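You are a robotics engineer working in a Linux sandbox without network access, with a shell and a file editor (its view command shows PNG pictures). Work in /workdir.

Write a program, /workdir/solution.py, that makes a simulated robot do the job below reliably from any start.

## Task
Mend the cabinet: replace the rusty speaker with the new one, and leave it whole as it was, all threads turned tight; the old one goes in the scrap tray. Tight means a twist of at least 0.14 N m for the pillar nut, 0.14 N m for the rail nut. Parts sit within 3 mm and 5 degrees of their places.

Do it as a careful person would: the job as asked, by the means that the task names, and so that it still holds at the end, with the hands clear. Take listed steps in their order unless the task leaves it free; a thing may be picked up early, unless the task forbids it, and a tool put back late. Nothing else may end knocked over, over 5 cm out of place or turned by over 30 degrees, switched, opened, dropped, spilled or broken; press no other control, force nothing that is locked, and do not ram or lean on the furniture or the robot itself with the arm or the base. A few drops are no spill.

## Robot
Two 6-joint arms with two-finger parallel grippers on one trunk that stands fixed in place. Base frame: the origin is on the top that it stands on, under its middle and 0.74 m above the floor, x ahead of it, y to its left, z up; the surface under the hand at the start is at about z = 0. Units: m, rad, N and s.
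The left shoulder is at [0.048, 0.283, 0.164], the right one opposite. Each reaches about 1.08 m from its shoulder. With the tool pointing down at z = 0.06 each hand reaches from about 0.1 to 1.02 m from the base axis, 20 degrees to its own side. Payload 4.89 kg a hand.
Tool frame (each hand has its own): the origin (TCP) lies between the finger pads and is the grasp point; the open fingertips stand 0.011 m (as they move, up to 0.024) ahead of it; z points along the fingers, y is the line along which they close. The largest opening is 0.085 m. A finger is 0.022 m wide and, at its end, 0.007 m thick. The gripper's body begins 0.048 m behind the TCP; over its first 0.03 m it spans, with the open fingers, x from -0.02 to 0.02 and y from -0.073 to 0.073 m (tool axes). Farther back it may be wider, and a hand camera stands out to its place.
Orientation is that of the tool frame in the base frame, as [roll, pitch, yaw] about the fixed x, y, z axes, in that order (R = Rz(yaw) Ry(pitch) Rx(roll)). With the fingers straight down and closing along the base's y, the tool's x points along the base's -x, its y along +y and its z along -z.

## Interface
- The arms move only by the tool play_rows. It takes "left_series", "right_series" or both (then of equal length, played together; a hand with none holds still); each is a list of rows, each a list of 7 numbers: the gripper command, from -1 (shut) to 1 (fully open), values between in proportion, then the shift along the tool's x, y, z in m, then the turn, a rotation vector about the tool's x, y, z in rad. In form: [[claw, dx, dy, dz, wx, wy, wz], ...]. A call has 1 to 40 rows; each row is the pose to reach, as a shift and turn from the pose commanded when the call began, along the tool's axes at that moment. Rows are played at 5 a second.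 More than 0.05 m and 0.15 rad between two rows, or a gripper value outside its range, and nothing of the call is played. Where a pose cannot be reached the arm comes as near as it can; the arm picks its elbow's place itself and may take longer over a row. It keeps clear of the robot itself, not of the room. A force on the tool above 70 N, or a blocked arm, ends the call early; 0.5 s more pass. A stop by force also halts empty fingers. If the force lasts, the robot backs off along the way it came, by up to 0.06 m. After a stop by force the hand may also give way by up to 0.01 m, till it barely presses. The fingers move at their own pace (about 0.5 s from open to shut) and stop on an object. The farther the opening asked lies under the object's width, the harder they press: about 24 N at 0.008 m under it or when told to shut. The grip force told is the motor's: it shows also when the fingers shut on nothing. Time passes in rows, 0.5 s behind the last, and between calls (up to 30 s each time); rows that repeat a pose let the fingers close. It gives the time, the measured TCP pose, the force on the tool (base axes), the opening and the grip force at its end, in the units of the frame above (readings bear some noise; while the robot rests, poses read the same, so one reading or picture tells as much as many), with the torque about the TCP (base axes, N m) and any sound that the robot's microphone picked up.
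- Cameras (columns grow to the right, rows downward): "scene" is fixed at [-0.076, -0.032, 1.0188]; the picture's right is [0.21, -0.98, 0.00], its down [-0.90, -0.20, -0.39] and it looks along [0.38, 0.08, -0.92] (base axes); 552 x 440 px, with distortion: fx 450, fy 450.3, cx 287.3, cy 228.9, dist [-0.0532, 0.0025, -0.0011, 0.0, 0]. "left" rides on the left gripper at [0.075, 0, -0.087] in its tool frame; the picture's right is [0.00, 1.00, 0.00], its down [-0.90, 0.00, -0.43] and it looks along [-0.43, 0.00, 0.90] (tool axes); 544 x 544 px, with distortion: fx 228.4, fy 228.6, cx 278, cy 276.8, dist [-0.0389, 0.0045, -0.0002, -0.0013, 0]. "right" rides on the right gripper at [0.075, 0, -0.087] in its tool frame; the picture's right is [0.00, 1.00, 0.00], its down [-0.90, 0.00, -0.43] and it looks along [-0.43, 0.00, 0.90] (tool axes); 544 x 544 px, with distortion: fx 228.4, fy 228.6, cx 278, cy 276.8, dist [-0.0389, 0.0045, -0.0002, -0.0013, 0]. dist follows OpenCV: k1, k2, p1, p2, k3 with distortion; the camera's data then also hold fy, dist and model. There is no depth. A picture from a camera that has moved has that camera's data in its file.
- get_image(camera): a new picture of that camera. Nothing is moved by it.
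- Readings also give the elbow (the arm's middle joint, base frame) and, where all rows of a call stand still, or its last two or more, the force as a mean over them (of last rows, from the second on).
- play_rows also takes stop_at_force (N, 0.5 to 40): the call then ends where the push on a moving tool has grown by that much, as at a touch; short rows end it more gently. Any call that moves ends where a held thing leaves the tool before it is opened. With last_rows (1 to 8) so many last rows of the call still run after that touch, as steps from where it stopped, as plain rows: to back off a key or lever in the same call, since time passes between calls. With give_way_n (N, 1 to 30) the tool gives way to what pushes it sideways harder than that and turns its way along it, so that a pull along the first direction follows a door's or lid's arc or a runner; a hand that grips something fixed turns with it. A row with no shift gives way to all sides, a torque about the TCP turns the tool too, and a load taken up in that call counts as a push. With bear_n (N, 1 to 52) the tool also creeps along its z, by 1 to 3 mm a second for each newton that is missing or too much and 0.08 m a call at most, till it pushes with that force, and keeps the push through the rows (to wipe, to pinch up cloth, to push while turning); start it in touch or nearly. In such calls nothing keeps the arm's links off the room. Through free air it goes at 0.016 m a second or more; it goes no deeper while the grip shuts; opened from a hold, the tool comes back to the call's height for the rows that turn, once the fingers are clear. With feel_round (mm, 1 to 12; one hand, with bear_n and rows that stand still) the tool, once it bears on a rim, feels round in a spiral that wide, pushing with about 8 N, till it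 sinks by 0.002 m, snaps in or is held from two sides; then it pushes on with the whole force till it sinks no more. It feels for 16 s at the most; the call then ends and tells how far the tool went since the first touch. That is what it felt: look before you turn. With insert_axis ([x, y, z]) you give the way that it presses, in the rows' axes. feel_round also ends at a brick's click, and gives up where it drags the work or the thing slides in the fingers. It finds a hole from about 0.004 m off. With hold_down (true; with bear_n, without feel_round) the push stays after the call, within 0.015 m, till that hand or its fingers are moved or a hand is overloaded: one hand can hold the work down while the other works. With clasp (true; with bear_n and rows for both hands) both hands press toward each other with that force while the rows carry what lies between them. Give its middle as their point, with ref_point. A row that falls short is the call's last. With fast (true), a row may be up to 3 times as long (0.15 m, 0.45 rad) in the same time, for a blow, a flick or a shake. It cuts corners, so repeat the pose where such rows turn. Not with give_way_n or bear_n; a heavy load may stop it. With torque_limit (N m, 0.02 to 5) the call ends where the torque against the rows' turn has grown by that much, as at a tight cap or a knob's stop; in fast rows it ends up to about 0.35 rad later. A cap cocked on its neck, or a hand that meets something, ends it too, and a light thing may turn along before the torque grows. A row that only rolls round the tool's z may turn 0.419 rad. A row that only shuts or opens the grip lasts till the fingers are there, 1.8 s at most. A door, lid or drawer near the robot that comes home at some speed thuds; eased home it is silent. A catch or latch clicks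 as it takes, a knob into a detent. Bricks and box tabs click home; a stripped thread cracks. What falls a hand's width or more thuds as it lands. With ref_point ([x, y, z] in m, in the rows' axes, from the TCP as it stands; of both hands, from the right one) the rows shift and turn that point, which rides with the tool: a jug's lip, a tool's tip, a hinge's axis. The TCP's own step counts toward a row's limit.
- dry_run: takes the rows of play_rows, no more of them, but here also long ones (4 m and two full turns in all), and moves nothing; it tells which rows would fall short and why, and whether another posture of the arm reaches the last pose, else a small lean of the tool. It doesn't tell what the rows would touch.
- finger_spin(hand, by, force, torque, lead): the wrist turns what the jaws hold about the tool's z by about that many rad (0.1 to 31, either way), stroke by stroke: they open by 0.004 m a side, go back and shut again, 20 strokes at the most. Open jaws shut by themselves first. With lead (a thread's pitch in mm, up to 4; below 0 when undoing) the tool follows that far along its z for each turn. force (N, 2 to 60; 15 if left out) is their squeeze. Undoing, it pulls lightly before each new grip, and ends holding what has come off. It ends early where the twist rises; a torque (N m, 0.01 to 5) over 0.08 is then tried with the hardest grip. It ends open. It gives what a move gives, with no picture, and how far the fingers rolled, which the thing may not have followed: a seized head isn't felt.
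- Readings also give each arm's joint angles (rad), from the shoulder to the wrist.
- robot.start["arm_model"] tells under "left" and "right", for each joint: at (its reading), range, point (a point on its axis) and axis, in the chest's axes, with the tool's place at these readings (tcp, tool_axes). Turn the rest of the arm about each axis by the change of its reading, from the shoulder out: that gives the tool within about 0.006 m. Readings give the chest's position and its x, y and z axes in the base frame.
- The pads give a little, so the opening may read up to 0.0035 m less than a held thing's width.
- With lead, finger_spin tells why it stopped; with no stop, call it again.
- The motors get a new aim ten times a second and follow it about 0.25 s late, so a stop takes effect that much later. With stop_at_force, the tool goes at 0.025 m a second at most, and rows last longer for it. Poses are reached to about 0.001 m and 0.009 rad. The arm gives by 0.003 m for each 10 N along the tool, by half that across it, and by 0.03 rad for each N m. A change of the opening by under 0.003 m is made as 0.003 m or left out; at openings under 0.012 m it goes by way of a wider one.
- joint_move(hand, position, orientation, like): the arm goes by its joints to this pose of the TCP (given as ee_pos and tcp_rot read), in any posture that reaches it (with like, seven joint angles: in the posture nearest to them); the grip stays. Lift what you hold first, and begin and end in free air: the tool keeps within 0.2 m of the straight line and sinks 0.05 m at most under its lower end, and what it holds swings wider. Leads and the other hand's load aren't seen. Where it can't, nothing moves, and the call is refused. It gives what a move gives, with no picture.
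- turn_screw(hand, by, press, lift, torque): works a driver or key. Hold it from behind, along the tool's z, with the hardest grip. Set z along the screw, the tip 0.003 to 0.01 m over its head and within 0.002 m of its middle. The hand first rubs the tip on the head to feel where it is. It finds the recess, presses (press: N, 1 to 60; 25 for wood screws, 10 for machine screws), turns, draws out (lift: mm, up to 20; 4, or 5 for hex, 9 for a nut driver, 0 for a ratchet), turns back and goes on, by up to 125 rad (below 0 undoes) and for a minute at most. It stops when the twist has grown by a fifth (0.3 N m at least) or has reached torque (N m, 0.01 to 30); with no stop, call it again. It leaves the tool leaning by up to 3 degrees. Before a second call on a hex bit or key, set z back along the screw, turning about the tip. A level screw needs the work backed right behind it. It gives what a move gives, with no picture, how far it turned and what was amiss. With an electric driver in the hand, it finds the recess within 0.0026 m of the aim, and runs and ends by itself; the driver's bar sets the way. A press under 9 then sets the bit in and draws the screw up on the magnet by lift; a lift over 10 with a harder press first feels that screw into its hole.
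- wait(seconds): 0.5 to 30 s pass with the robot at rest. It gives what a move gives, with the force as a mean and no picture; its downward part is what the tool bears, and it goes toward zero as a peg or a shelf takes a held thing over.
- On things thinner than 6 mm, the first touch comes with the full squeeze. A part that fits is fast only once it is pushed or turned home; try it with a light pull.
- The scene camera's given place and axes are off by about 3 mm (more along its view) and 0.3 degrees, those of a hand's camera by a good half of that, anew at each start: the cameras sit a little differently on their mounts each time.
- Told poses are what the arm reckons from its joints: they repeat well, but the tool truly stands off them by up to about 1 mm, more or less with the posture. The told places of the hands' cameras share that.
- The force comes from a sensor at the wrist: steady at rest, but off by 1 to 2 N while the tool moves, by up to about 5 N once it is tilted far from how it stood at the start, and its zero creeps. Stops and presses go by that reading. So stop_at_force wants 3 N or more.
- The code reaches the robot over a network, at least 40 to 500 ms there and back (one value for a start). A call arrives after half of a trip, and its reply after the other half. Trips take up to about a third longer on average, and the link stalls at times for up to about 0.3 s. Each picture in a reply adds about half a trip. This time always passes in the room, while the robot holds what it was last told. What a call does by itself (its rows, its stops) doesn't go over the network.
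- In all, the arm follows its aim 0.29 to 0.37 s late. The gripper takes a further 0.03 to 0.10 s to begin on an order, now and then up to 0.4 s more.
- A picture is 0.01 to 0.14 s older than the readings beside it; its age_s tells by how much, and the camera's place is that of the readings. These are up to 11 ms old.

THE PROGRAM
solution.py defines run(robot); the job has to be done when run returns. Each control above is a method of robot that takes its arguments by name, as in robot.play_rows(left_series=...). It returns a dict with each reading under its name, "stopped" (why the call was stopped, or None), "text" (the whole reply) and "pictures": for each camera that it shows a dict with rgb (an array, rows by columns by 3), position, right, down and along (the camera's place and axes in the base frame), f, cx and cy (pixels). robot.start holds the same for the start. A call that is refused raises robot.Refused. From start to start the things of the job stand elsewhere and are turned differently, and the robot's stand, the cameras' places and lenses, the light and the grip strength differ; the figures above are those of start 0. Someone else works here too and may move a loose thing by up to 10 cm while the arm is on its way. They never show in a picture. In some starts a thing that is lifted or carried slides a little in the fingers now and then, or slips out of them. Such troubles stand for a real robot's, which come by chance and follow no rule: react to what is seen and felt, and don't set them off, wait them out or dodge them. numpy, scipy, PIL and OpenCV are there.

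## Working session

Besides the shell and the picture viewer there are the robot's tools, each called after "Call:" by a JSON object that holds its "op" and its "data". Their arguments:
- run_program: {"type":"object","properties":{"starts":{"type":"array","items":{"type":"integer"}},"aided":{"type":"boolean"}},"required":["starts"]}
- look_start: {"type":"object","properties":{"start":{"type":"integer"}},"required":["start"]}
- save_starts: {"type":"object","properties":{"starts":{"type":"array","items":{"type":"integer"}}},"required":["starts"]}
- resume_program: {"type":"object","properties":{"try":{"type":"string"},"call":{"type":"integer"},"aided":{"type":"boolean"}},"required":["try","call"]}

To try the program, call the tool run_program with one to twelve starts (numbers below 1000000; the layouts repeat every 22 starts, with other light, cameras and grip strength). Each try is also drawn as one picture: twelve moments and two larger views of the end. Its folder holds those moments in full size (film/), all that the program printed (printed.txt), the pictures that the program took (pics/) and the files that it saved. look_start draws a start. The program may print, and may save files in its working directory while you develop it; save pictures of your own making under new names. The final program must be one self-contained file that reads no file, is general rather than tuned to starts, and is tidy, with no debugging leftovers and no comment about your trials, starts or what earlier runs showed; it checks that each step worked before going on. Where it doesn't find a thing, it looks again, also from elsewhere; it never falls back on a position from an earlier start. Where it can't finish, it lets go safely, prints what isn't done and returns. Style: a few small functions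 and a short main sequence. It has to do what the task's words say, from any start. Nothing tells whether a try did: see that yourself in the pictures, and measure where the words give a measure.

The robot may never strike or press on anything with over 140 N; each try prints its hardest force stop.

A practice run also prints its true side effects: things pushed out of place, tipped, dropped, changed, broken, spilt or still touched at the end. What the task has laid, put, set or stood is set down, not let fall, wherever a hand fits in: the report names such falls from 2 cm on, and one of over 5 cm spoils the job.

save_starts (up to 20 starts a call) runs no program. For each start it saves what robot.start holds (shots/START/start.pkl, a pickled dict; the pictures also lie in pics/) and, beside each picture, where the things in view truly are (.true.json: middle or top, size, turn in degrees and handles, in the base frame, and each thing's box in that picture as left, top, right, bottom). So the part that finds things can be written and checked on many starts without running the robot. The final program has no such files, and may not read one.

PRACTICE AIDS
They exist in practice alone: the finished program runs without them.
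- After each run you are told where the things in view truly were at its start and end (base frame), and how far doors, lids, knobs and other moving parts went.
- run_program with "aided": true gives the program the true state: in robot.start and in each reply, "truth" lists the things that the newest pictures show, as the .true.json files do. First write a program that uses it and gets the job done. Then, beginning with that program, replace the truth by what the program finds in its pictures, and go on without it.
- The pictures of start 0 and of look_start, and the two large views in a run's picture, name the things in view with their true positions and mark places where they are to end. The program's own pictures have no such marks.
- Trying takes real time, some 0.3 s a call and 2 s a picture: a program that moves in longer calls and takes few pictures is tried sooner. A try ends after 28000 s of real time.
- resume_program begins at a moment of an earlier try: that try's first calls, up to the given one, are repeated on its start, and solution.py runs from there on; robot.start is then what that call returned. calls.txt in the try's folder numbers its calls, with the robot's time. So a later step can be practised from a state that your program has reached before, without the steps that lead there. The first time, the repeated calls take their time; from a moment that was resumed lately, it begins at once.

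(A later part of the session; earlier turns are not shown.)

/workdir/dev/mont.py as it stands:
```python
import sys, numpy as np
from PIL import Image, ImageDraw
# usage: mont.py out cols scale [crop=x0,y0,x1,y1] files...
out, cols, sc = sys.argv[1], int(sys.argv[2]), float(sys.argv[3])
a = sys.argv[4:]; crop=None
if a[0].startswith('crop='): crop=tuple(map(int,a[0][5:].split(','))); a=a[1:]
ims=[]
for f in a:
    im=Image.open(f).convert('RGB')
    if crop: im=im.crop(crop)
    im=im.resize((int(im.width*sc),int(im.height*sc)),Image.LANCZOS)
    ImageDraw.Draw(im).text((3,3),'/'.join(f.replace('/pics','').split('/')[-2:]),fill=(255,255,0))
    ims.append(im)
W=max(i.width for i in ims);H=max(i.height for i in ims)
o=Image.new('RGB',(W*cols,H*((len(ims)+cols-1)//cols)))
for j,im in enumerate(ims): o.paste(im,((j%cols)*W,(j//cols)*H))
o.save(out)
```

```bash
cd /workdir && sed -n 1,420p dev/sol.py
```

```text
"""Replaces the cabinet's rusty speaker with the new one, using the right hand and its camera.

Poses are 4 x 4 matrices with z up. A part's origin is the middle of its foot. The hand's
pose is the tool frame turned over about its x, so that x points to the camera.
"""
from dataclasses import dataclass, replace

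import cv2
import numpy as np
from scipy.ndimage import gaussian_filter1d
from scipy.optimize import least_squares
from scipy.spatial.transform import Rotation

inv = np.linalg.inv


def pose(x=0.0, y=0.0, z=0.0, yaw=0.0, rotation=None):
    T = np.eye(4)
    T[:3, :3] = turned([0, 0, yaw]) if rotation is None else rotation
    T[:3, 3] = x, y, z
    return T


def turned(vector):
    return Rotation.from_rotvec(vector).as_matrix()


def heading(T):
    return np.arctan2(T[1, 0], T[0, 0])


def nearest(angle, to):
    return to + (angle - to + np.pi) % (2 * np.pi) - np.pi


def lean(T):
    return np.arccos(min(T[2, 2], 1.0))


def apart(A, B):
    return np.linalg.norm(A[:2, 3] - B[:2, 3])


def placed(T, points):
    return np.asarray(points) @ T[:3, :3].T + T[:3, 3]


def at_height(T, z):
    return pose(z=z - T[2, 3]) @ T


FLIP = np.diag([1.0, -1.0, -1.0, 1.0])
CAMERA = pose(0.075, 0, 0.0878, rotation=np.transpose([[0, -1, 0], [-0.90297, 0, 0.4297], [-0.4297, 0, -0.90297]]))
HIGH = 0.2                   # with the hand this high, a held part clears the cabinet
WRIST_MIDDLE = -2.6          # the heading round which the wrist has half a turn either way
TRAY_FLOOR = 0.004
EIGHTH = np.pi / 4           # a nut has a flat every eighth of a turn
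PITCH = 0.0008
THREAD = 6 * PITCH           # a loose nut stands this much above its seat
LOOKOUTS = [pose(0.28, -0.03, 0.32, -np.pi), pose(0.22, 0.17, 0.3, -2.0), pose(0.33, -0.36, 0.32, -2.0),
            pose(0.45, -0.42, 0.34, -np.pi), pose(0.25, -0.15, 0.32, -4.2)]
NUT_SPOTS = [pose(0.3 + 0.007 * k, -0.26 - 0.045 * k, 0, -1.8) for k in range(6)] + [pose(0.42, -0.57, 0, -2.4), pose(0.6, -0.43, 0, -2.4)]
RAIL_SPOTS = [pose(0.48, -0.475, 0, -0.8), pose(0.49, -0.5, 0, -np.pi)]


class Trouble(Exception):
    """A step that could not be done."""


class Astray(Trouble):
    """A part is not where it should be, and has to be taken anew."""


# ---------------------------------------------------------------- the things

def box(half_x, half_y, z, outward=1):
    """Edge points of a rectangle, as rows of place and normal."""
    xs, ys = (np.arange(0.003, half - 0.004, 0.004) for half in (half_x, half_y))
    return np.array([[a * x, b * half_y, z, 0, b * outward, 0] for x in xs for a in (1, -1) for b in (1, -1)]
                    + [[a * half_x, b * y, z, a * outward, 0, 0] for y in ys for a in (1, -1) for b in (1, -1)])


def ring(radius, z, x=0.0, n=40):
    return np.array([[x + radius * np.cos(a), radius * np.sin(a), z, np.cos(a), np.sin(a), 0]
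                     for a in np.arange(n) * 2 * np.pi / n])


def shares(rgb):
    return np.moveaxis(rgb / (rgb.sum(-1, keepdims=True) + 20), -1, 0)


def white_balance(rgb):
    """The gains that give the mat, the greenest thing in a picture, its plain colour."""
    r, g, _ = shares(rgb)
    mat = np.median(rgb[r - g < np.percentile(r - g, 8)], 0)
    return np.float32(mat[1] / mat * [0.66, 1, 0.93])


def yellow(rgb):
    return np.clip(rgb[..., :2].min(-1) - rgb[..., 2], 0, None) / 100


def red(rgb):
    r, g, b = shares(rgb)
    return np.clip((r - np.maximum(g, b)) * 5 - 1, 0, 1)


def blue(rgb):
    r, g, b = shares(rgb)
    return np.clip((b - np.maximum(r, g)) * 10 - 0.5, 0, 1)


def rusty(rgb):
    r, _, b = shares(rgb)
    return np.clip((r - b) * 10 - 0.5, 0, 1)


def not_mat(rgb):
    r, g, _ = shares(rgb)
    return np.clip((r - g) * 12 + 1.4, 0, 1)


@dataclass(eq=False)
class Kind:
    """How a kind of thing looks and how it is held."""
    colour: callable            # tells it from what lies round it
    outline: np.ndarray         # the edge of that colour
    edges: np.ndarray = None    # what its exact pose is fitted to; a nut goes by its bore instead
    oblong: bool = False
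    grasp: np.ndarray = None    # the hand's pose on it
    width: float = 0.022
    opening: float = 0.032      # the jaws round it
    squeeze: float = 0.013      # the opening asked to hold it

    @property
    def top(self):
        return np.array([0, 0, self.outline[0, 2]])


RIM, FLANGE, LABEL, PLANK = box(0.1338, 0.1032, 0.084), box(0.052, 0.052, 0.003), ring(0.02, 0.052), box(0.139, 0.026, 0.012)
CABINET = Kind(yellow, np.vstack([RIM, box(0.123, 0.093, 0.084, -1)]), RIM, True)
TRAY = Kind(red, box(0.08, 0.075, 0.028), box(0.08, 0.075, 0.028), True)
RAIL = Kind(not_mat, PLANK, np.vstack([PLANK, ring(0.003, 0.012, 0.129, 12), ring(0.003, 0.012, -0.129, 12)]),
            True, pose(0.02, 0, 0.023), 0.052, 0.07, 0.04)
SPEAKER = Kind(blue, LABEL, np.vstack([FLANGE[FLANGE[:, 0] > -0.01], LABEL]), False, pose(z=0.057), 0.056, 0.075, 0.035)
OLD_SPEAKER = replace(SPEAKER, colour=rusty, outline=FLANGE, oblong=True)
RAIL_NUT = Kind(not_mat, ring(0.012, 0.017), grasp=pose(z=0.027))
PILLAR_NUT = Kind(not_mat, ring(0.012, 0.062), grasp=pose(z=0.066))
NUTS = RAIL_NUT, PILLAR_NUT


@dataclass(eq=False)
class Part:
    name: str
    kind: Kind
    home: np.ndarray = None     # its place in the cabinet's frame
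    stud_top: float = 0.0       # how high the studs reach that it goes over
    at: np.ndarray = None       # its place on the bench
    loose: bool = False         # whether a nut is off its thread
    held: np.ndarray = None     # its pose in the hand


# ---------------------------------------------------------------- seeing

class View:
    """A picture of the hand's camera. mount corrects the camera's told place on the hand."""

    def __init__(self, picture, mount, gains, opening):
        self.lens, self.opening = picture, opening
        self.rgb = picture["rgb"] * gains
        axes = Rotation.from_matrix(np.transpose([picture[k] for k in ("right", "down", "along")]))
        self.told = pose(*picture["position"], rotation=axes.as_matrix())
        self.hand = self.told @ inv(CAMERA)
        self.set_mount(mount)

    def set_mount(self, mount):
        self.camera = self.told @ pose(*mount[:3], rotation=turned(mount[3:]))
        return self

    def project(self, points):
        c = self.lens
        q = (points - self.camera[:3, 3]) @ self.camera[:3, :3]
        x, y = (np.clip(q[..., i] / np.maximum(q[..., 2], 1e-3), -2, 2) for i in (0, 1))
        k1, k2, p1, p2, _ = c["dist"]
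        r = x * x + y * y
        gain = 1 + k1 * r + k2 * r * r
        return np.stack([c["f"] * (x * gain + 2 * p1 * x * y + p2 * (r + 2 * x * x)) + c["cx"],
                         c["fy"] * (y * gain + p1 * (r + 2 * y * y) + 2 * p2 * x * y) + c["cy"]], -1)

    def shows(self, points):
        """Which points lie in the picture and not behind the fingers."""
        uv = self.project(points)
        u, v = np.moveaxis(uv - [self.lens["cx"], self.lens["cy"]], -1, 0)
        inside = (uv > 4).all(-1) & (uv < self.rgb.shape[1] - 5).all(-1)
        return inside & ((v < 18) | ((abs(u) < 850 * self.opening) & (v < 135)))

    def colours(self, points):
        uv = self.project(points).astype(np.float32)
        return cv2.remap(self.rgb, uv, None, cv2.INTER_CUBIC, borderMode=cv2.BORDER_REPLICATE).clip(0, 255)


def grid(centre, half, step):
    """A level square of points round the centre."""
    a = np.arange(-round(half / step), round(half / step) + 1) * step
    x, y = np.meshgrid(a, a)
    return np.stack([x, y, 0 * x], -1) + centre


def matches(view, kind, near, reach):
    """Poses within reach of a guess where the kind's colour fills its outline, likeliest first."""
    size = np.linalg.norm(kind.outline[:, :2], axis=1).max()
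    step = 0.003 if kind.oblong else 0.001
    n = int(size / step) + 4
    points = grid(near[:3, 3] + kind.top, reach + size + 0.01, step)
    colour = kind.colour(view.colours(points)) * view.shows(points)
    yaws = heading(near) + (np.radians(np.arange(-90, 90, 2.5)) if kind.oblong else np.zeros(1))
    scores = []
    for yaw in yaws:
        kernel = np.zeros((2 * n + 1, 2 * n + 1), np.float32)
        for side in (-1, 1):
            xy = placed(pose(yaw=yaw), kind.outline[:, :3] + 1.7 * step * side * kind.outline[:, 3:])
            np.add.at(kernel, tuple(np.round(xy[:, 1::-1].T / step).astype(int) + n), -side / len(xy))
        scores.append(cv2.filter2D(colour, -1, kernel))
    best, turn = np.max(scores, 0), np.argmax(scores, 0)
    distance = np.linalg.norm(points[..., :2] - near[:2, 3], axis=-1)
    best = best - 0.5 * distance
    peaks = (best == cv2.dilate(best, np.ones((15, 15)))) & (best > 0.25) & (distance < reach)
    found = sorted(zip(*np.nonzero(peaks)), key=lambda k: 2 * distance[k] - best[k])
    return [pose(*points[k][:2], near[2, 3], yaws[turn[k]]) for k in found[:12]]


def edge_offsets(view, points, normals, reach, pixel):
    """How far along each normal the strongest step in colour lies, and whether there is one."""
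    t = np.arange(-8 * (reach + 2), 8 * (reach + 2) + 1) * pixel / 8
    colours = view.colours(points[:, None] + t[:, None] * normals[:, None])
    slope = np.linalg.norm(gaussian_filter1d(colours, 6, axis=1, order=1), axis=2)[:, 16:-16]
    k = slope.argmax(1)
    return t[16:-16][k], (slope.max(1) > 0.6) & (k > 0) & (k < slope.shape[1] - 1)


def fit(view, edges, guess, level=True):
    """The pose that lays the edges on the picture's, and the share of them that agree."""
    T, total = guess, np.zeros(6)
    slack = np.array([0.01, 0.01, 1e-5, 1e-5, 1e-5, 0.1] if level else [0.01, 0.01, 0.003, 0.05, 0.05, 0.1])
    for reach in (5, 3, 2, 2):
        seen = edges[view.shows(placed(T, edges[:, :3]))]
        if len(seen) < 0.3 * len(edges):
            return T, 0.0
        points, normals = placed(T, seen[:, :3]), seen[:, 3:] @ T[:3, :3].T
        rays = points - view.camera[:3, 3]
        pixel = np.median(np.linalg.norm(rays, axis=1)) / view.lens["f"]
        offset, clear = edge_offsets(view, points, normals, reach, pixel)
        along = normals - np.outer((normals * rays).sum(1) / (rays @ T[:3, 2]), T[:3, 2])
        A, change = np.hstack([along, np.cross(points - T[:3, 3], along)]), np.zeros(6)
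        for width in np.geomspace(reach, reach / 3, 6) * pixel:
            weight = clear / (1 + ((offset - A @ change) / width) ** 2) ** 2 / pixel ** 2
            change = np.linalg.solve(A.T * weight @ A + np.diag(slack ** -2), A.T * weight @ offset - total / slack ** 2)
        T, total = pose(*T[:3, 3] + change[:3], rotation=turned(change[3:]) @ T[:3, :3]), total + change
    return T, np.mean(clear & (abs(offset - A @ change) < pixel))


def bore(view, guess, reach=0.006):
    """The middle of the dark bore in a nut's top, at the height of the guess, or None."""
    def mean(image, mask):
        return cv2.filter2D(image, -1, mask / mask.sum())

    points = grid(guess, reach + 0.01, 0.0004)
    light = np.log(view.colours(points).mean(-1) + 8)
    r = np.linalg.norm(grid(0, 0.0088, 0.0004), axis=-1)
    core, top = r < 0.002, (r > 0.004) & (r < 0.008)
    spread = np.sqrt(np.maximum(mean(light ** 2, top) - mean(light, top) ** 2, 0))
    score = (mean(light, top) - mean(light, core) - 2 * spread) * (np.linalg.norm(points - guess, axis=-1) < reach)
    if score.max() < 0.15:
        return None
    middle, around = points[np.unravel_index(score.argmax(), score.shape)], grid(0, 0.007, 0.0002)
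    r, plane = np.linalg.norm(around, axis=-1), around + [0, 0, 1]
    for _ in range(4):
        light, top = view.colours(middle + around).mean(-1), (r > 0.0045) & (r < 0.007)
        dark = 1 - light / np.maximum(plane @ np.linalg.lstsq(plane[top], light[top], rcond=None)[0], 1)
        weight = (np.clip(dark / max(np.percentile(dark[r < 0.002], 70), 0.01), 0.15, 0.8) - 0.15) * (r < 0.0042)
        middle = middle + np.tensordot(weight, around, 2) / (weight.sum() + 1e-9)
    return middle


def terminal_yaw(view, T):
    """The way in which a speaker's red terminal points, or None."""
    a = np.radians(np.arange(0, 360, 2))
    points = T[:3, 3] + np.array([[[r * np.cos(b), r * np.sin(b), 0.012] for b in a] for r in (0.046, 0.048, 0.05)])
    redness = gaussian_filter1d((red(view.colours(points)) * view.shows(points)).mean(0), 7, mode="wrap")
    return a[redness.argmax()] if redness.max() > 0.25 else None


def refine(view, kind, guess):
    """The exact pose of a thing that seems to stand at the guess, or None if it isn't there."""
    if kind in NUTS:
        middle = bore(view, placed(guess, kind.top))
        return None if middle is None else pose(*middle - kind.top, heading(guess))
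    if kind is SPEAKER:
        yaw = terminal_yaw(view, guess)
        if yaw is None:
            return None
        guess = pose(*guess[:3, 3], yaw)
    T, agree = fit(view, kind.edges, guess)
    return T if agree > 0.45 else None


def find(view, kind, near, reach, others=()):
    """The pose of a thing within reach of a guess, or None. others are the tops of known look-alikes."""
    for guess in matches(view, kind, near, reach):
        pixel = view.project(placed(guess, kind.top))
        if all(np.linalg.norm(view.project(other) - pixel) > 8 for other in others):
            T = refine(view, kind, guess)
            if T is not None:
                return T
    return None


def settle(view, kind, guess, heights):
    """The pose of a speaker or rail that may be at any of the heights over the guess and a little askew, or None."""
    nudges = [pose()] + [T for a in (-1, 1) for T in (pose(0.005 * a), pose(yaw=0.1 * a), pose(rotation=turned([0, 0.1 * a, 0])))]
    fits = [fit(view, kind.edges, pose(z=z) @ guess @ nudge, level=False) for z in heights for nudge in nudges]
    T, agree = max(fits, key=lambda f: f[1] * view.shows(placed(f[0], kind.edges[:, :3])).sum())
    return T if agree > 0.6 else None


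def stands_at(view, kind, T):
    """Whether a thing of the kind stands upright at T."""
    seen = refine(view, kind, T) if kind in NUTS else settle(view, kind, T, [0])
    return seen is not None and np.linalg.norm(seen[:3, 3] - T[:3, 3]) < 0.005 and lean(seen) < 0.04


def in_hand(view, part):
    """The pose of the held part in the hand, which may have slid since it was last seen."""
    kind, guess = part.kind, view.hand @ part.held
    if kind not in NUTS:
        T = settle(view, kind, guess, [0, 0.004, -0.004, -0.008, -0.012])
        return part.held if T is None else inv(view.hand) @ T
    top = placed(guess, kind.top)
    middle = bore(view, top, 0.008)
    if middle is None:
        return part.held
    ray = middle - view.camera[:3, 3]
    return pose(z=ray[2] * (top - middle)[:2] @ ray[:2] / (ray[:2] @ ray[:2])) @ part.held


def bare(view, spot, kind):
    """Whether nothing but the mat shows where a thing would stand."""
    points = placed(spot, kind.outline[:, :3] * [1, 1, 0] * np.array([0.3, 0.7, 1.2])[:, None, None])
    return view.shows(points).all() and not_mat(view.colours(points)).mean() < 0.45


def calibrate(views, tops):
    """The camera's true mount and the nuts' tops, from pictures that show them from several sides, or None."""
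    sightings = [(view, i, bore(view, top, 0.01)) for view in views for i, top in enumerate(tops)]
    sightings = [(view, i, view.project(middle)) for view, i, middle in sightings if middle is not None]

    def misfit(x):
        points = x[6:].reshape(-1, 3)
        return np.concatenate([view.set_mount(x[:6]).project(points[i]) - pixel for view, i, pixel in sightings]
                              + [x[:3] * 50, x[3:6] * 33, (points[:, 2] - tops[:, 2]) * 330])
    result = least_squares(misfit, np.r_[np.zeros(6), tops.ravel()], x_scale=1e-3, loss="soft_l1", f_scale=0.2)
    if len(sightings) < 10 or np.median(abs(result.fun)) > 0.3:
        return None
    return result.x[:6], result.x[6:].reshape(-1, 3)


# ---------------------------------------------------------------- moving

def row(opening, z=0.0, roll=0.0):
    return [[opening, 0, 0, z, 0, 0, roll]]


def rolls(opening, start, end, z=0.0):
    """Rows that roll the wrist, counter-clockwise as seen from above."""
    return [row(opening, z, a)[0] for a in np.linspace(start, end, int(abs(end - start) / 0.41) + 2)[1:]]


class Hand:
    """One arm with its gripper and camera. Its rows are in the hand's axes, with the opening in m."""

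    def __init__(self, robot, side):
        self.robot, self.side = robot, side
        self.mount, self.asked, self.part = np.zeros(6), 0.085, None
        self.gains = white_balance(robot.start["pictures"][side]["rgb"].astype(float))
        self.read(robot.start)
        self.aim = self.pose

    def read(self, reply):
        r = {name[len(self.side) + 1:]: value for name, value in reply.items() if name.startswith(self.side)}
        self.pose = pose(*r["ee_pos"], rotation=Rotation.from_euler("xyz", r["tcp_rot"]).as_matrix()) @ FLIP
        self.width, self.push, self.twist = r["width"], r.get("mean force", r["wrist_force"])[2], r["ft_torque"][2]
        self.room_cw, self.room_ccw = np.abs(r.get("joints allow a turn about the tool's z of", [0, 0]))
        joints = r["joint angles"]
        self.wrist = (joints[0] - joints[6]) * (1 if self.side == "right" else -1) - np.pi

    def play(self, rows, **options):
        """Plays the rows and tells whether they were stopped."""
        series = [[min(w / 0.0425 - 1, 1.0), x, -y, -z, a, -b, -c] for w, x, y, z, a, b, c in np.array(rows, float).tolist()]
        reply = self.robot.play_rows(**{self.side + "_series": series}, **options)
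        self.read(reply)
        self.asked, last = rows[-1][0], pose(*rows[-1][1:4], rotation=turned(rows[-1][4:]))
        self.aim = self.aim @ last
        if reply["stopped"] or "bear_n" in options or np.abs(self.aim - self.pose).max() > 0.03:
            self.aim = self.pose
        if self.part and self.width < self.part.kind.width - 0.005:
            raise Astray(f"the {self.part.name} slipped out of the fingers")
        return bool(reply["stopped"])

    def go(self, target, opening=None, step=0.048, **options):
        """Moves straight to the pose and tells whether a touch stopped it."""
        yaws = [nearest(heading(T), self.wrist) for T in (self.aim, target)]
        if abs(yaws[1] - yaws[0]) > 0.3:
            yaws[1] = nearest(yaws[1], WRIST_MIDDLE)
        ends = [np.r_[T[:3, 3], yaw, Rotation.from_matrix((pose(yaw=-yaw) @ T)[:3, :3]).as_rotvec()]
                for T, yaw in zip((self.aim, target), yaws)]
        change = ends[1] - ends[0]
        n = int(max(np.linalg.norm(change[:3]) / step, np.linalg.norm(change[3:]) / 0.14)) + 1
        way = [pose(*v[:4]) @ pose(rotation=turned(v[4:])) for v in np.linspace(*ends, n + 1)[1:]]
        for i in range(0, n, 20):
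            steps = [inv(self.aim) @ T for T in way[i:i + 20]]
```

```bash
cd /workdir && sed -n 420,820p dev/sol.py
```

```text
            steps = [inv(self.aim) @ T for T in way[i:i + 20]]
            rows = [[opening or self.asked, *T[:3, 3], *Rotation.from_matrix(T[:3, :3]).as_rotvec()] for T in steps]
            if self.play(rows, **options):
                if options:
                    return True
                break
        if np.linalg.norm(self.pose[:3, 3] - target[:3, 3]) > 0.02:
            raise Trouble("the hand did not get where it was sent")
        return False

    def touch(self, target):
        return self.go(target, step=0.003, stop_at_force=4)

    def rise(self, z=HIGH):
        if self.aim[2, 3] < z - 0.003:
            self.go(at_height(self.aim, z))

    def travel(self, target, opening=None):
        """Goes up, across and down to the pose."""
        self.rise()
        above = at_height(target, max(HIGH, target[2, 3]))
        if opening or np.abs(above - self.aim).max() > 0.003:
            self.go(above, opening)
        if target[2, 3] < HIGH - 0.003:
            self.go(target)

    def grip(self, opening):
        self.play(row(opening) * 2)

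    def roll(self, by, **options):
        return self.play(rolls(self.asked, 0, by), **options)

    def picture(self):
        """Takes a picture, whose camera data also tell the hand's pose exactly."""
        view = View(self.robot.get_image(camera=self.side)["pictures"][self.side], self.mount, self.gains, self.width)
        self.aim = view.hand
        return view

    def look(self):
        """Takes a picture and measures in it how the part is held."""
        view = self.picture()
        if self.part:
            self.part.held = in_hand(view, self.part)
        return view

    def hold(self, part):
        """Shuts on the part under the hand."""
        self.grip(part.kind.squeeze)
        if abs(self.width - part.kind.width) > 0.004:
            raise Astray(f"the fingers missed the {part.name}")
        self.part, part.held = part, inv(part.kind.grasp)

    def let_go(self, part):
        self.part = None
        self.grip(part.kind.opening)

    def lift(self):
        """Draws the held part up gently, off whatever it stood on."""
        start = self.aim
        if self.go(pose(z=0.025) @ start, step=0.005, stop_at_force=6 if self.part.kind in NUTS else 15):
            self.go(start)
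            raise Astray(f"the {self.part.name} doesn't come free")

    def carrying(self, T):
        """The hand's pose that puts the held part at T."""
        return T @ inv(self.part.held)


# ---------------------------------------------------------------- threads

def on_thread(hand, kind, slack):
    """Whether the thread holds the gripped nut against a light pull. slack is the reading with no load."""
    hand.play(row(kind.squeeze, 0.002) * 3)
    return hand.push - slack < -2.2


def unscrew(hand, kind):
    """Turns the nut under the open hand off its stud and ends holding it."""
    hand.play(row(kind.opening) * 3)
    slack, z = hand.push, 0.0
    for _ in range(12):
        back, on = 0.05 - hand.room_cw, hand.room_ccw - 0.05
        hand.play(row(kind.opening, z) + rolls(kind.opening, 0, back, z) + row(kind.opening, z, back)
                  + row(kind.squeeze, z, back) + rolls(kind.squeeze, back, on, z) + row(kind.squeeze, z + PITCH + 0.002, on) * 3)
        z = -0.002
        if hand.push - slack > -2.2:
            if not on_thread(hand, kind, slack):
                return
            z = -0.004
    hand.grip(kind.opening)
    raise Trouble("a nut doesn't come off")


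def run_down(hand, kind):
    """Turns the nut under the open hand down its thread until it meets its seat."""
    turn = 0.0
    for _ in range(12):
        back = np.floor(hand.room_ccw / EIGHTH) * EIGHTH
        hand.play(row(kind.opening) + rolls(kind.opening, 0, back) + row(kind.opening, 0, back)
                  + row(kind.squeeze, 0, back) + row(kind.squeeze, -0.0007, back) * 2)
        start = hand.wrist
        stopped = hand.roll(0.05 - hand.room_cw, torque_limit=0.15)
        turn += start - hand.wrist
        if stopped and turn > 34:
            return
    hand.grip(kind.opening)
    raise Trouble("a nut doesn't reach its seat")


def tighten(hand, kind):
    """Turns the gripped, seated nut on in small steps until the twist is well over what is asked."""
    twists, narrowest = [0.0, 0.0], hand.width
    while len(twists) < 18 and np.mean(twists[-3:]) < 0.24 and hand.width < narrowest + 0.0012:
        if hand.room_cw < 0.15:
            hand.grip(kind.opening)
            hand.roll(2 * EIGHTH)
            hand.grip(kind.squeeze)
        hand.play(row(kind.squeeze, 0, -0.1) * 3)
        twists.append(hand.twist)
        narrowest = min(narrowest, hand.width)
    hand.grip(kind.opening)
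    if max(np.add(twists[1:], twists[:-1])) / 2 < 0.16:
        raise Trouble("a nut doesn't get tight")


# ---------------------------------------------------------------- the job

class Job:
    def __init__(self, robot):
        self.hand, self.other_hand = Hand(robot, "right"), Hand(robot, "left")
        corners = (1, 1), (1, -1), (-1, -1), (-1, 1)
        self.rail_nuts = [Part("rail nut", RAIL_NUT, pose(0.129 * x, 0, 0.096), 0.1075) for x in (1, -1)]
        self.pillar_nuts = [Part("pillar nut", PILLAR_NUT, pose(0.042 * x, 0.042 * y, 0.019), 0.0307) for x, y in corners]
        self.rail = Part("rail", RAIL, pose(z=0.084), 0.1075)
        self.old = Part("rusty speaker", OLD_SPEAKER, pose(z=0.016), 0.0307)
        self.new = Part("new speaker", SPEAKER, pose(z=0.016), 0.0307)
        self.rim = self.cabinet = self.rim_to_cabinet = None

    def search(self, name, kind, near=None, others=(), first=()):
        """Yields the poses at which a thing shows, looking from one place after another."""
        for lookout in [*first, *LOOKOUTS]:
            self.hand.travel(lookout)
            below = pose(*lookout[:2, 3], 0, -1.6)
            T = find(self.hand.look(), kind, below if near is None else near, 0.4 if near is None else 0.25, others)
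            if T is not None:
                yield T
        raise Trouble(f"the {name} isn't found")

    def survey(self):
        """Clears the left arm away, finds the things and measures the camera's mount on the pillar nuts."""
        hand = self.hand
        for way in (pose(0.4, 0.15, 0.55, -np.pi), pose(0.15, 0.1, 0.66, -3.85), pose(-0.02, 0.14, 0.68, -4.55)):
            self.other_hand.go(way)
        hand.rise(0.36)
        for rim in self.search("cabinet", CABINET):
            views = [hand.look()]
            hand.travel(at_height(rim, HIGH))
            for by in (1.5, -3.0, 1.5):
                hand.roll(by)
                views.append(hand.look())
            measured = calibrate(views, np.array([placed(rim @ nut.home, PILLAR_NUT.top) for nut in self.pillar_nuts]))
            if measured:
                break
        hand.mount, tops = measured
        along = tops[0] + tops[1] - tops[2] - tops[3]
        self.cabinet = pose(*tops.mean(0)[:2], 0, np.arctan2(along[1], along[0]))
        self.rim = fit(views[-1].set_mount(hand.mount), RIM, self.cabinet)[0]
        self.rim_to_cabinet = inv(self.rim) @ self.cabinet

    def parked_nuts(self, but):
        return [nut for nut in self.rail_nuts + self.pillar_nuts if nut is not but and nut.at is not None]

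    def free_spot(self, part):
        """A bare place on the mat for a nut or the rail."""
        for lookout in pose(0.34, -0.33, 0.32, -1.8), pose(0.45, -0.42, 0.34, -np.pi):
            self.hand.travel(lookout)
            view = self.hand.look()
            for spot in NUT_SPOTS if part.kind in NUTS else RAIL_SPOTS:
                if bare(view, spot, part.kind) and all(apart(spot, nut.at) > 0.04 for nut in self.parked_nuts(part)):
                    return spot
        raise Trouble(f"there is no room for the {part.name}")

    def find_cabinet(self):
        """Measures the cabinet's pose from right above it, where its rim always looks the same."""
        elsewhere = self.search("cabinet", CABINET, self.rim, first=[at_height(self.rim, HIGH)])
        while True:
            self.hand.travel(at_height(self.rim, HIGH))
            view = self.hand.look()
            rim, agree = fit(view, RIM, self.rim)
            if agree > 0.5 and apart(rim, self.rim) < 0.006:
                self.rim, self.cabinet = rim, rim @ self.rim_to_cabinet
                return view
            self.rim = next(elsewhere)

    def take_out(self, part):
        """Takes a part off its studs in the cabinet."""
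        hand, kind = self.hand, part.kind
        self.find_cabinet()
        home = pose(z=THREAD * part.loose) @ self.cabinet @ part.home
        hand.travel(pose(z=0.035) @ home @ kind.grasp, kind.opening)
        view = hand.look()
        T = refine(view, kind, home) if kind in NUTS else settle(view, kind, home, np.linspace(0, part.stud_top - home[2, 3], 4))
        if T is not None and kind not in NUTS and np.abs(placed(T, kind.edges[:, :3]) - placed(home, kind.edges[:, :3])).max() < 0.004:
            T = home
        if T is None or hand.go(T @ kind.grasp, step=0.005, stop_at_force=8):
            raise Astray(f"the {part.name} isn't in its place")
        if kind in NUTS:
            unscrew(hand, kind)
            part.loose = True
        hand.hold(part)
        hand.lift()
        if kind in NUTS:
            hand.roll(heading(T) - hand.wrist)

    def note_terminal(self):
        """The new speaker's terminal has to point where the old one's does."""
        yaw = terminal_yaw(self.find_cabinet(), self.cabinet @ self.old.home)
        if yaw is None:
            self.hand.travel(self.cabinet @ pose(z=HIGH, yaw=np.pi))
            yaw = terminal_yaw(self.hand.look(), self.cabinet @ self.old.home)
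        if yaw is None:
            raise Trouble("the old speaker's terminal doesn't show")
        quarters = np.round((yaw - heading(self.cabinet)) / (np.pi / 2))
        self.old.home = self.new.home = pose(*self.old.home[:3, 3], quarters * np.pi / 2)

    def pick_up(self, part, near=None):
        """Finds a part on the bench and takes it."""
        hand, kind = self.hand, part.kind
        near = part.at if near is None else near
        others = [placed(nut.at, nut.kind.top) for nut in self.parked_nuts(part)]
        for T in self.search(part.name, kind, near, others, [] if near is None else [at_height(near, 0.24)]):
            hand.travel(at_height(T @ kind.grasp, 0.11), kind.opening)
            T = find(hand.look(), kind, T, 0.012)
            if T is not None:
                hand.go(pose(z=0.02) @ T @ kind.grasp)
                if not hand.go(T @ kind.grasp, step=0.005, stop_at_force=8):
                    break
        hand.hold(part)
        if kind in NUTS:
            view = hand.picture()
            seen = refine(view, kind, T)
            part.held = part.held if seen is None else inv(view.hand) @ seen
        hand.lift()
        if part.at is None:
            part.at = T

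    def retrieve(self, part):
        """Takes a part anew: off its studs if it is there, else from the bench."""
        below = pose(*self.hand.pose[:2, 3], 0, heading(self.cabinet if part.at is None else part.at))
        if apart(below, self.cabinet @ part.home) < 0.06:
            try:
                return self.take_out(part)
            except Astray as trouble:
                print(trouble)
                self.hand.let_go(part)
        self.pick_up(part, below)

    def set_down(self, part):
        """Lowers the held part until it stands in its place on the bench, lets go and checks that it stays."""
        hand, T = self.hand, part.at
        hand.look()
        hand.go(hand.carrying(pose(z=0.012) @ T))
        for _ in range(3):
            if hand.touch(hand.carrying(pose(z=-0.008) @ T)) and (hand.pose @ part.held)[2, 3] < T[2, 3] + 0.003:
                break
        hand.let_go(part)
        hand.rise(0.12)
        view = hand.look()
        if not stands_at(view, part.kind, T):
            raise Astray(f"the {part.name} doesn't stand where it was put")
        return view

    def park(self, part):
        self.hand.travel(at_height(self.hand.carrying(part.at), HIGH))
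        self.set_down(part)

    def scrap(self, part):
        """Sets the held speaker down in the tray."""
        hand, elsewhere = self.hand, self.search("scrap tray", TRAY)
        while True:
            tray = at_height(part.at, 0)
            hand.travel(hand.carrying(pose(z=0.05) @ tray))
            if refine(hand.look(), TRAY, tray) is not None:
                break
            part.at = at_height(next(elsewhere), TRAY_FLOOR)
        if refine(self.set_down(part), TRAY, tray) is None:
            raise Astray(f"the {part.name} isn't in the tray")

    def line_up(self, part, T):
        """Moves the held part to T, correcting by sight until its holes stand true."""
        hand, ends = self.hand, part.kind.outline[:, :3] * [1, 1, 0]
        for _ in range(4):
            hand.go(hand.carrying(T))
            if np.abs(placed(hand.look().hand @ part.held, ends) - placed(T, ends))[:, :2].max() < 0.0004:
                return

    def put_over_studs(self, part):
        """Lowers the held part over its studs, feeling round for them if need be. Tells whether it went down."""
        hand = self.hand
        self.find_cabinet()
        T = self.cabinet @ part.home
        self.line_up(part, at_height(T, part.stud_top + 0.008))
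        hand.touch(hand.carrying(at_height(T, part.stud_top - 0.005)))
        if (hand.pose @ part.held)[2, 3] > part.stud_top - 0.0035:
            hand.play(row(hand.asked) * 2, bear_n=6, feel_round=3)
        tilt = lean(part.held)
        sunk = (hand.look().hand @ part.held)[2, 3] < part.stud_top - 0.0035
        if not sunk or abs(lean(part.held) - tilt) > 0.02:
            return False
        rest = T[2, 3] + THREAD * part.loose
        if hand.push < 3:
            hand.touch(pose(z=rest - 0.004 - (hand.aim @ part.held)[2, 3]) @ hand.aim)
        return abs((hand.pose @ part.held)[2, 3] - rest) < 0.0025

    def put_in(self, part):
        """Puts the held part into its place; a nut is started on its thread."""
        hand, kind = self.hand, part.kind
        hand.play(row(hand.asked) * 3)
        slack = hand.push
        for _ in range(3):
            if self.put_over_studs(part):
                if kind not in NUTS:
                    return
                hand.play(rolls(kind.squeeze, 0, -2 * EIGHTH, -0.0005))
                if on_thread(hand, kind, slack):
                    hand.play(row(kind.squeeze, -0.002))
                    return
            hand.lift()
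        self.park(part)
        raise Astray(f"the {part.name} doesn't go onto its studs")

    def fasten(self, part):
        """Lets go of a part in its place, checks that it sits there, and turns a nut down tight."""
        hand, kind, T = self.hand, part.kind, self.cabinet @ part.home
        hand.let_go(part)
        if kind in NUTS:
            top = bore(hand.look(), placed(T, kind.top + [0, 0, THREAD - PITCH / 4]))
            if top is not None:
                hand.go(pose(*top[:2], top[2] - kind.top[2], heading(hand.aim)) @ kind.grasp)
            run_down(hand, kind)
            tighten(hand, kind)
            hand.rise(hand.aim[2, 3] + 0.03)
            hand.roll(heading(T) - hand.wrist)
        else:
            hand.rise(hand.aim[2, 3] + 0.04)
            if not stands_at(hand.look(), kind, T):
                raise Astray(f"the {part.name} doesn't sit in its place")

    def move(self, part, take, *steps):
        """Takes a part and does the steps with it, taking it anew whenever it goes astray."""
        for _ in range(5):
            try:
                for step in take, *steps:
                    step(part)
                return
            except Astray as trouble:
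                print(trouble)
                self.hand.let_go(part)
                take = self.retrieve
        raise Trouble(f"the {part.name} keeps going astray")

    def remove(self, part):
        part.at = self.free_spot(part)
        self.move(part, self.take_out, self.park)

    def discard(self, part):
        part.at = at_height(next(self.search("scrap tray", TRAY)), TRAY_FLOOR)
        self.note_terminal()
        self.move(part, self.take_out, self.scrap)

    def install(self, part):
        self.move(part, self.pick_up, self.put_in, self.fasten)
        part.at = None

    def finish(self):
        """Sets down whatever is still held and takes the hand clear."""
        if self.hand.part:
            self.park(self.hand.part)
        self.hand.rise(0.3)


def run(robot):
    job = Job(robot)
    steps = [(job.remove, part) for part in [*job.rail_nuts, job.rail, *job.pillar_nuts]] + [(job.discard, job.old)]
    steps += [(job.install, part) for part in [job.new, *job.pillar_nuts, job.rail, *job.rail_nuts]]
    try:
        job.survey()
        while steps:
            action, part = steps[0]
            action(part)
            steps.pop(0)
        print("The speaker is replaced and all nuts are tight.")
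    except (Trouble, robot.Refused) as trouble:
        print(f"Stopped: {trouble}. Not done:", ", ".join(f"{action.__name__} {part.name}" for action, part in steps))
    try:
        job.finish()
    except (Trouble, robot.Refused) as trouble:
        print(f"The hand could not be cleared: {trouble}.")
```

View /workdir/start0/pics/000_scene.png

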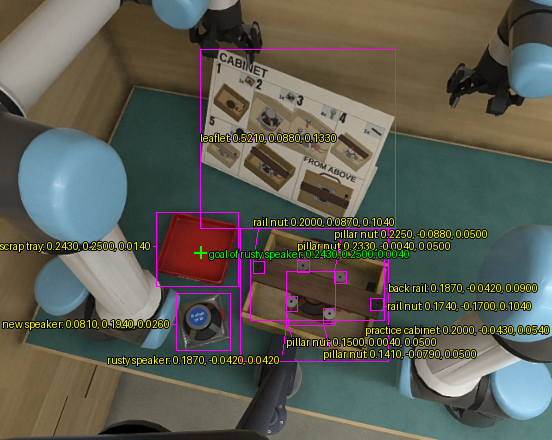

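```bash
cd /workdir && python3 dev/mont.py tmp/a.png 3 0.9 runs/011_start50/pics/208_right.png runs/011_start50/pics/214_right.png runs/011_start50/pics/217_right.png; cat dev/t3.py dev/ana.py dev/ed.py; ls runs/011_start47
```

```text
import sys,json,re,glob
sys.path.insert(0,'/workdir/dev')
import numpy as np, cv2
from PIL import Image
from sol import *
def mount_of(run):
    for l in open(run+'/log.txt'):
        if '= calibrate' in l: return np.array(json.loads(re.search(r'\[[^\]]*\]',l).group(0)))/1e3
    return np.zeros(6)
def V(f,opening=0.032,mount=None,gains=None):
    c=json.load(open(f.replace('.png','.json')))
    c['rgb']=np.array(Image.open(f).convert('RGB'))
    return View(c, mount_of(f.split('/pics')[0]) if mount is None else mount, white_balance(np.array(Image.open(f.split('/pics')[0]+'/pics/000_right.png').convert('RGB')).astype(float)) if gains is None else gains, opening)
def looks(run):
    "pairs (picture file, log line, following lines, last width)"
    L=open(run+'/log.txt').read().split('\n'); out=[]; w=0.085
    files=[f for f in sorted(glob.glob(run+'/pics/*_right.png')) if '/000_' not in f]
    for i,l in enumerate(L):
        m=re.search(r' w(\d+\.\d) g',l)
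        if m: w=float(m.group(1))/1e3
        if ' LOOK' in l:
            j=i+1
            while j<len(L) and L[j].startswith('    ='): j+=1
            out.append((l,L[i+1:j],w))
    assert len(files)==len(out),(len(files),len(out))
    return [(f,)+o for f,o in zip(files,out)]
def mm(T):
    return 'None' if T is None else '(%.1f %.1f %.1f | %.2f %.2f %.2f)' % (*T[:3, 3] * 1e3, *np.degrees(Rotation.from_matrix(T[:3, :3]).as_euler('xyz')))
import sys,re,glob,collections
for d in sys.argv[1:]:
    L=open(d+'/log.txt').read().split('\n')
    print('==',d)
    tw=[];cur=[]
    for l in L:
        if 'tighten.play' in l:
            m=re.search(r'T \[[^,]*,[^,]*,([^\]]*)\] w(\S+) g(\S+)',l); cur.append(m.group(1)); g=m.group(3)
        elif cur and 'tighten.grip' in l and 'w3' in l: tw.append(' '.join(cur)); cur=[]
    for t in tw: print('   twist',t)
    if tw: print('   grip',g)
    print('   feel',sum('feel_round' in l for l in L),'over_studs',sum('put_over_studs.find_cabinet.look' in l for l in L), 'lineup looks',sum('line_up.look' in l for l in L))
    z=[float(l.split()[4]) for l in L if '= in_hand' in l]
    odd=[v for v in z if min(abs(v-n) for n in (-23,-29,-57,-74))>2]
    print('   odd in_hand',odd)
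    for l in L:
        if l.startswith('PRINT'): print('  ',l[:150])
class Ed:
    def __init__(s,f='/workdir/dev/sol.py'): s.f=f; s.s=open(f).read()
    def rep(s,a,b):
        assert s.s.count(a)==1,(s.s.count(a),a)
        s.s=s.s.replace(a,b)
    def between(s,a,b,new):
        assert s.s.count(a)==1,(s.s.count(a),a)
        i=s.s.index(a); j=s.s.index(b,i+1)
        s.s=s.s[:i]+new+s.s[j:]
    def save(s): open(s.f,'w').write(s.s)
calls.txt
film
film.png
log.txt
pics
printed.txt
solution.py
```

View /workdir/tmp/a.png

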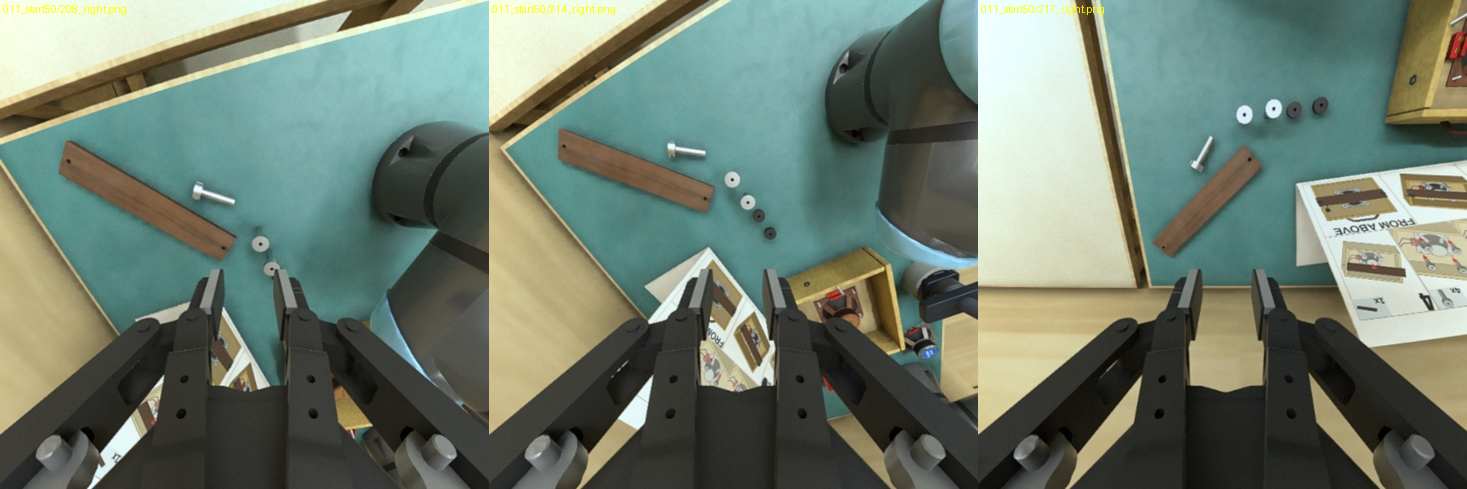

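```bash
cd /workdir && sed -n 236,300p runs/011_start47/log.txt | cut -c1-200 | head -5; grep -n "install\|pick_up.search" runs/011_start47/log.txt | cut -c1-220 | head -30; sed -n 245,262p runs/011_start47/calls.txt | cut -c1-160; grep -n "set_down.look\|LOOK" runs/011_start47/log.txt | grep free_spot | cut -c1-100
```

```text
155 take_out.unscrew.play t405 [165.2,-2.2,93.8] q0.79 F [0.7,0.1,-5.4] T [0.1,0.01,0.01] w23.3 g32   
156 take_out.unscrew.play t414 [165.2,-2.2,94.7] q0.75 F [0.5,0.7,-5.3] T [0.04,-0.01,0.04] w23.7 g35   
157 take_out.unscrew.play t422 [165.4,-2.1,95.2] q0.87 F [0.4,0.4,-5.5] T [0.09,-0.05,-0.01] w22.6 g33   
158 take_out.unscrew.play t431 [165.3,-2.3,96.1] q0.82 F [0.4,0.6,-5.5] T [0.07,-0.05,0.02] w24.1 g35   
159 take_out.unscrew.play t439 [165.3,-2.1,97.1] q0.77 F [0.5,0.3,-5.2] T [0.13,-0.04,0.03] w21.8 g31   
245 618.8 s play_rows
246 618.9 s get_image
247 621.3 s play_rows
248 622.6 s play_rows
249 623.6 s play_rows
250 623.6 s get_image
251 624.9 s play_rows
252 627.3 s play_rows
253 627.4 s get_image
254 629.3 s play_rows
255 630.5 s play_rows
256 630.6 s get_image
257 631.6 s play_rows
258 633.4 s play_rows
259 634.7 s play_rows
260 634.8 s get_image
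261 636.6 s play_rows
262 637.9 s play_rows
37:16 free_spot.look.picture LOOK 
74:44 free_spot.look.picture LOOK 
112:72 free_spot.look.picture LOOK 
141:91 free_spot.look.picture LOOK 
180:119 free_spot.look.picture LOOK 
220:147 free_spot.look.picture LOOK 
261:175 free_spot.look.picture LOOK 
```

```bash
cd /workdir && grep -n -B12 -A25 "slipped" runs/011_start50/log.txt | cut -c1-260 | head -90
```

```text
236-155 take_out.unscrew.play t398 [170.7,39.5,93.8] q0.86 F [-0.4,2.3,-5.3] T [-0.1,-0.07,0.02] w24.0 g37   
237-156 take_out.unscrew.play t407 [170.1,39.0,95.0] q0.81 F [0.6,1.8,-5.3] T [-0.09,-0.03,0.01] w21.9 g34   
238-157 take_out.unscrew.play t415 [170.4,39.3,95.3] q0.76 F [0.2,2.0,-5.7] T [-0.12,-0.02,0.01] w24.0 g37   
239-158 take_out.unscrew.play t423 [170.3,39.1,96.7] q0.88 F [-0.2,1.2,-5.4] T [-0.02,-0.07,-0.03] w23.1 g37   
240-159 take_out.unscrew.play t432 [169.8,38.8,97.1] q0.84 F [-3.4,0.6,-4.4] T [-0.06,-0.08,-0.04] w21.9 g33   
241-160 take_out.unscrew.play t440 [170.6,39.3,98.1] q0.79 F [0.4,1.3,-5.7] T [-0.01,0.05,-0.01] w24.0 g37   
242-161 take_out.unscrew.play t449 [170.8,39.4,100.6] q0.91 F [0.5,1.6,-0.5] T [0.07,-0.05,0.01] w21.9 g34   
243-162 hold.grip.play t450 [170.8,39.4,100.7] q0.91 F [0.5,1.5,-0.4] T [0.05,-0.03,0.01] w21.9 g34   
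244-163 lift.go.play t452 [170.6,39.2,125.9] q0.91 F [0.0,0.5,-0.3] T [-0.07,0.0,-0.01] w21.9 g35 {'stop_at_force': 15}  
245-164 take_out.roll.play t454 [170.7,39.1,125.5] q-1.53 F [0.0,0.2,-0.4] T [-0.04,-0.01,0.0] w21.9 g34   
246-165 rise.go.play t455 [170.4,38.9,200.6] q-1.53 F [0.2,0.6,-0.3] T [-0.09,0.02,-0.01] w21.9 g34   
247-166 travel.go.play t458 [327.8,-439.8,199.7] q-1.80 F [-0.5,0.6,0.4] T [-0.12,-0.07,0.0] w12.9 g0  STOP11: the held thing left the tool; the comman ['heard: thud']
248:PRINT the pillar nut slipped out of the fingers
249-167 let_go.grip.play t459 [327.8,-439.9,199.5] q-1.80 F [-0.3,0.8,0.2] T [-0.15,-0.03,-0.01] w31.5 g0   
250-168 travel.go.play t460 [327.9,-440.0,239.8] q-1.80 F [0.0,0.2,-0.2] T [-0.03,0.01,-0.01] w32.1 g0   
251-169 search.look.picture LOOK pillar n [377,-464,9] y51 t84
252-    = bore None
253-    = refine None
254-    = bore None
255-    = refine None
256-    = bore None
257-    = refine None
258-    = bore None
259-    = refine None
260-    = bore None
261-    = refine None
262-    = bore None
263-    = refine None
264-    = find None
265-170 travel.go.play t463 [280.5,-29.6,320.3] q-3.15 F [0.7,0.6,0.0] T [-0.1,0.09,0.0] w31.5 g0   
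266-171 search.look.picture LOOK 
267-    = bore None
268-    = refine None
269-    = bore None
270-    = refine None
271-    = bore None
272-    = refine None
273-    = bore None
```

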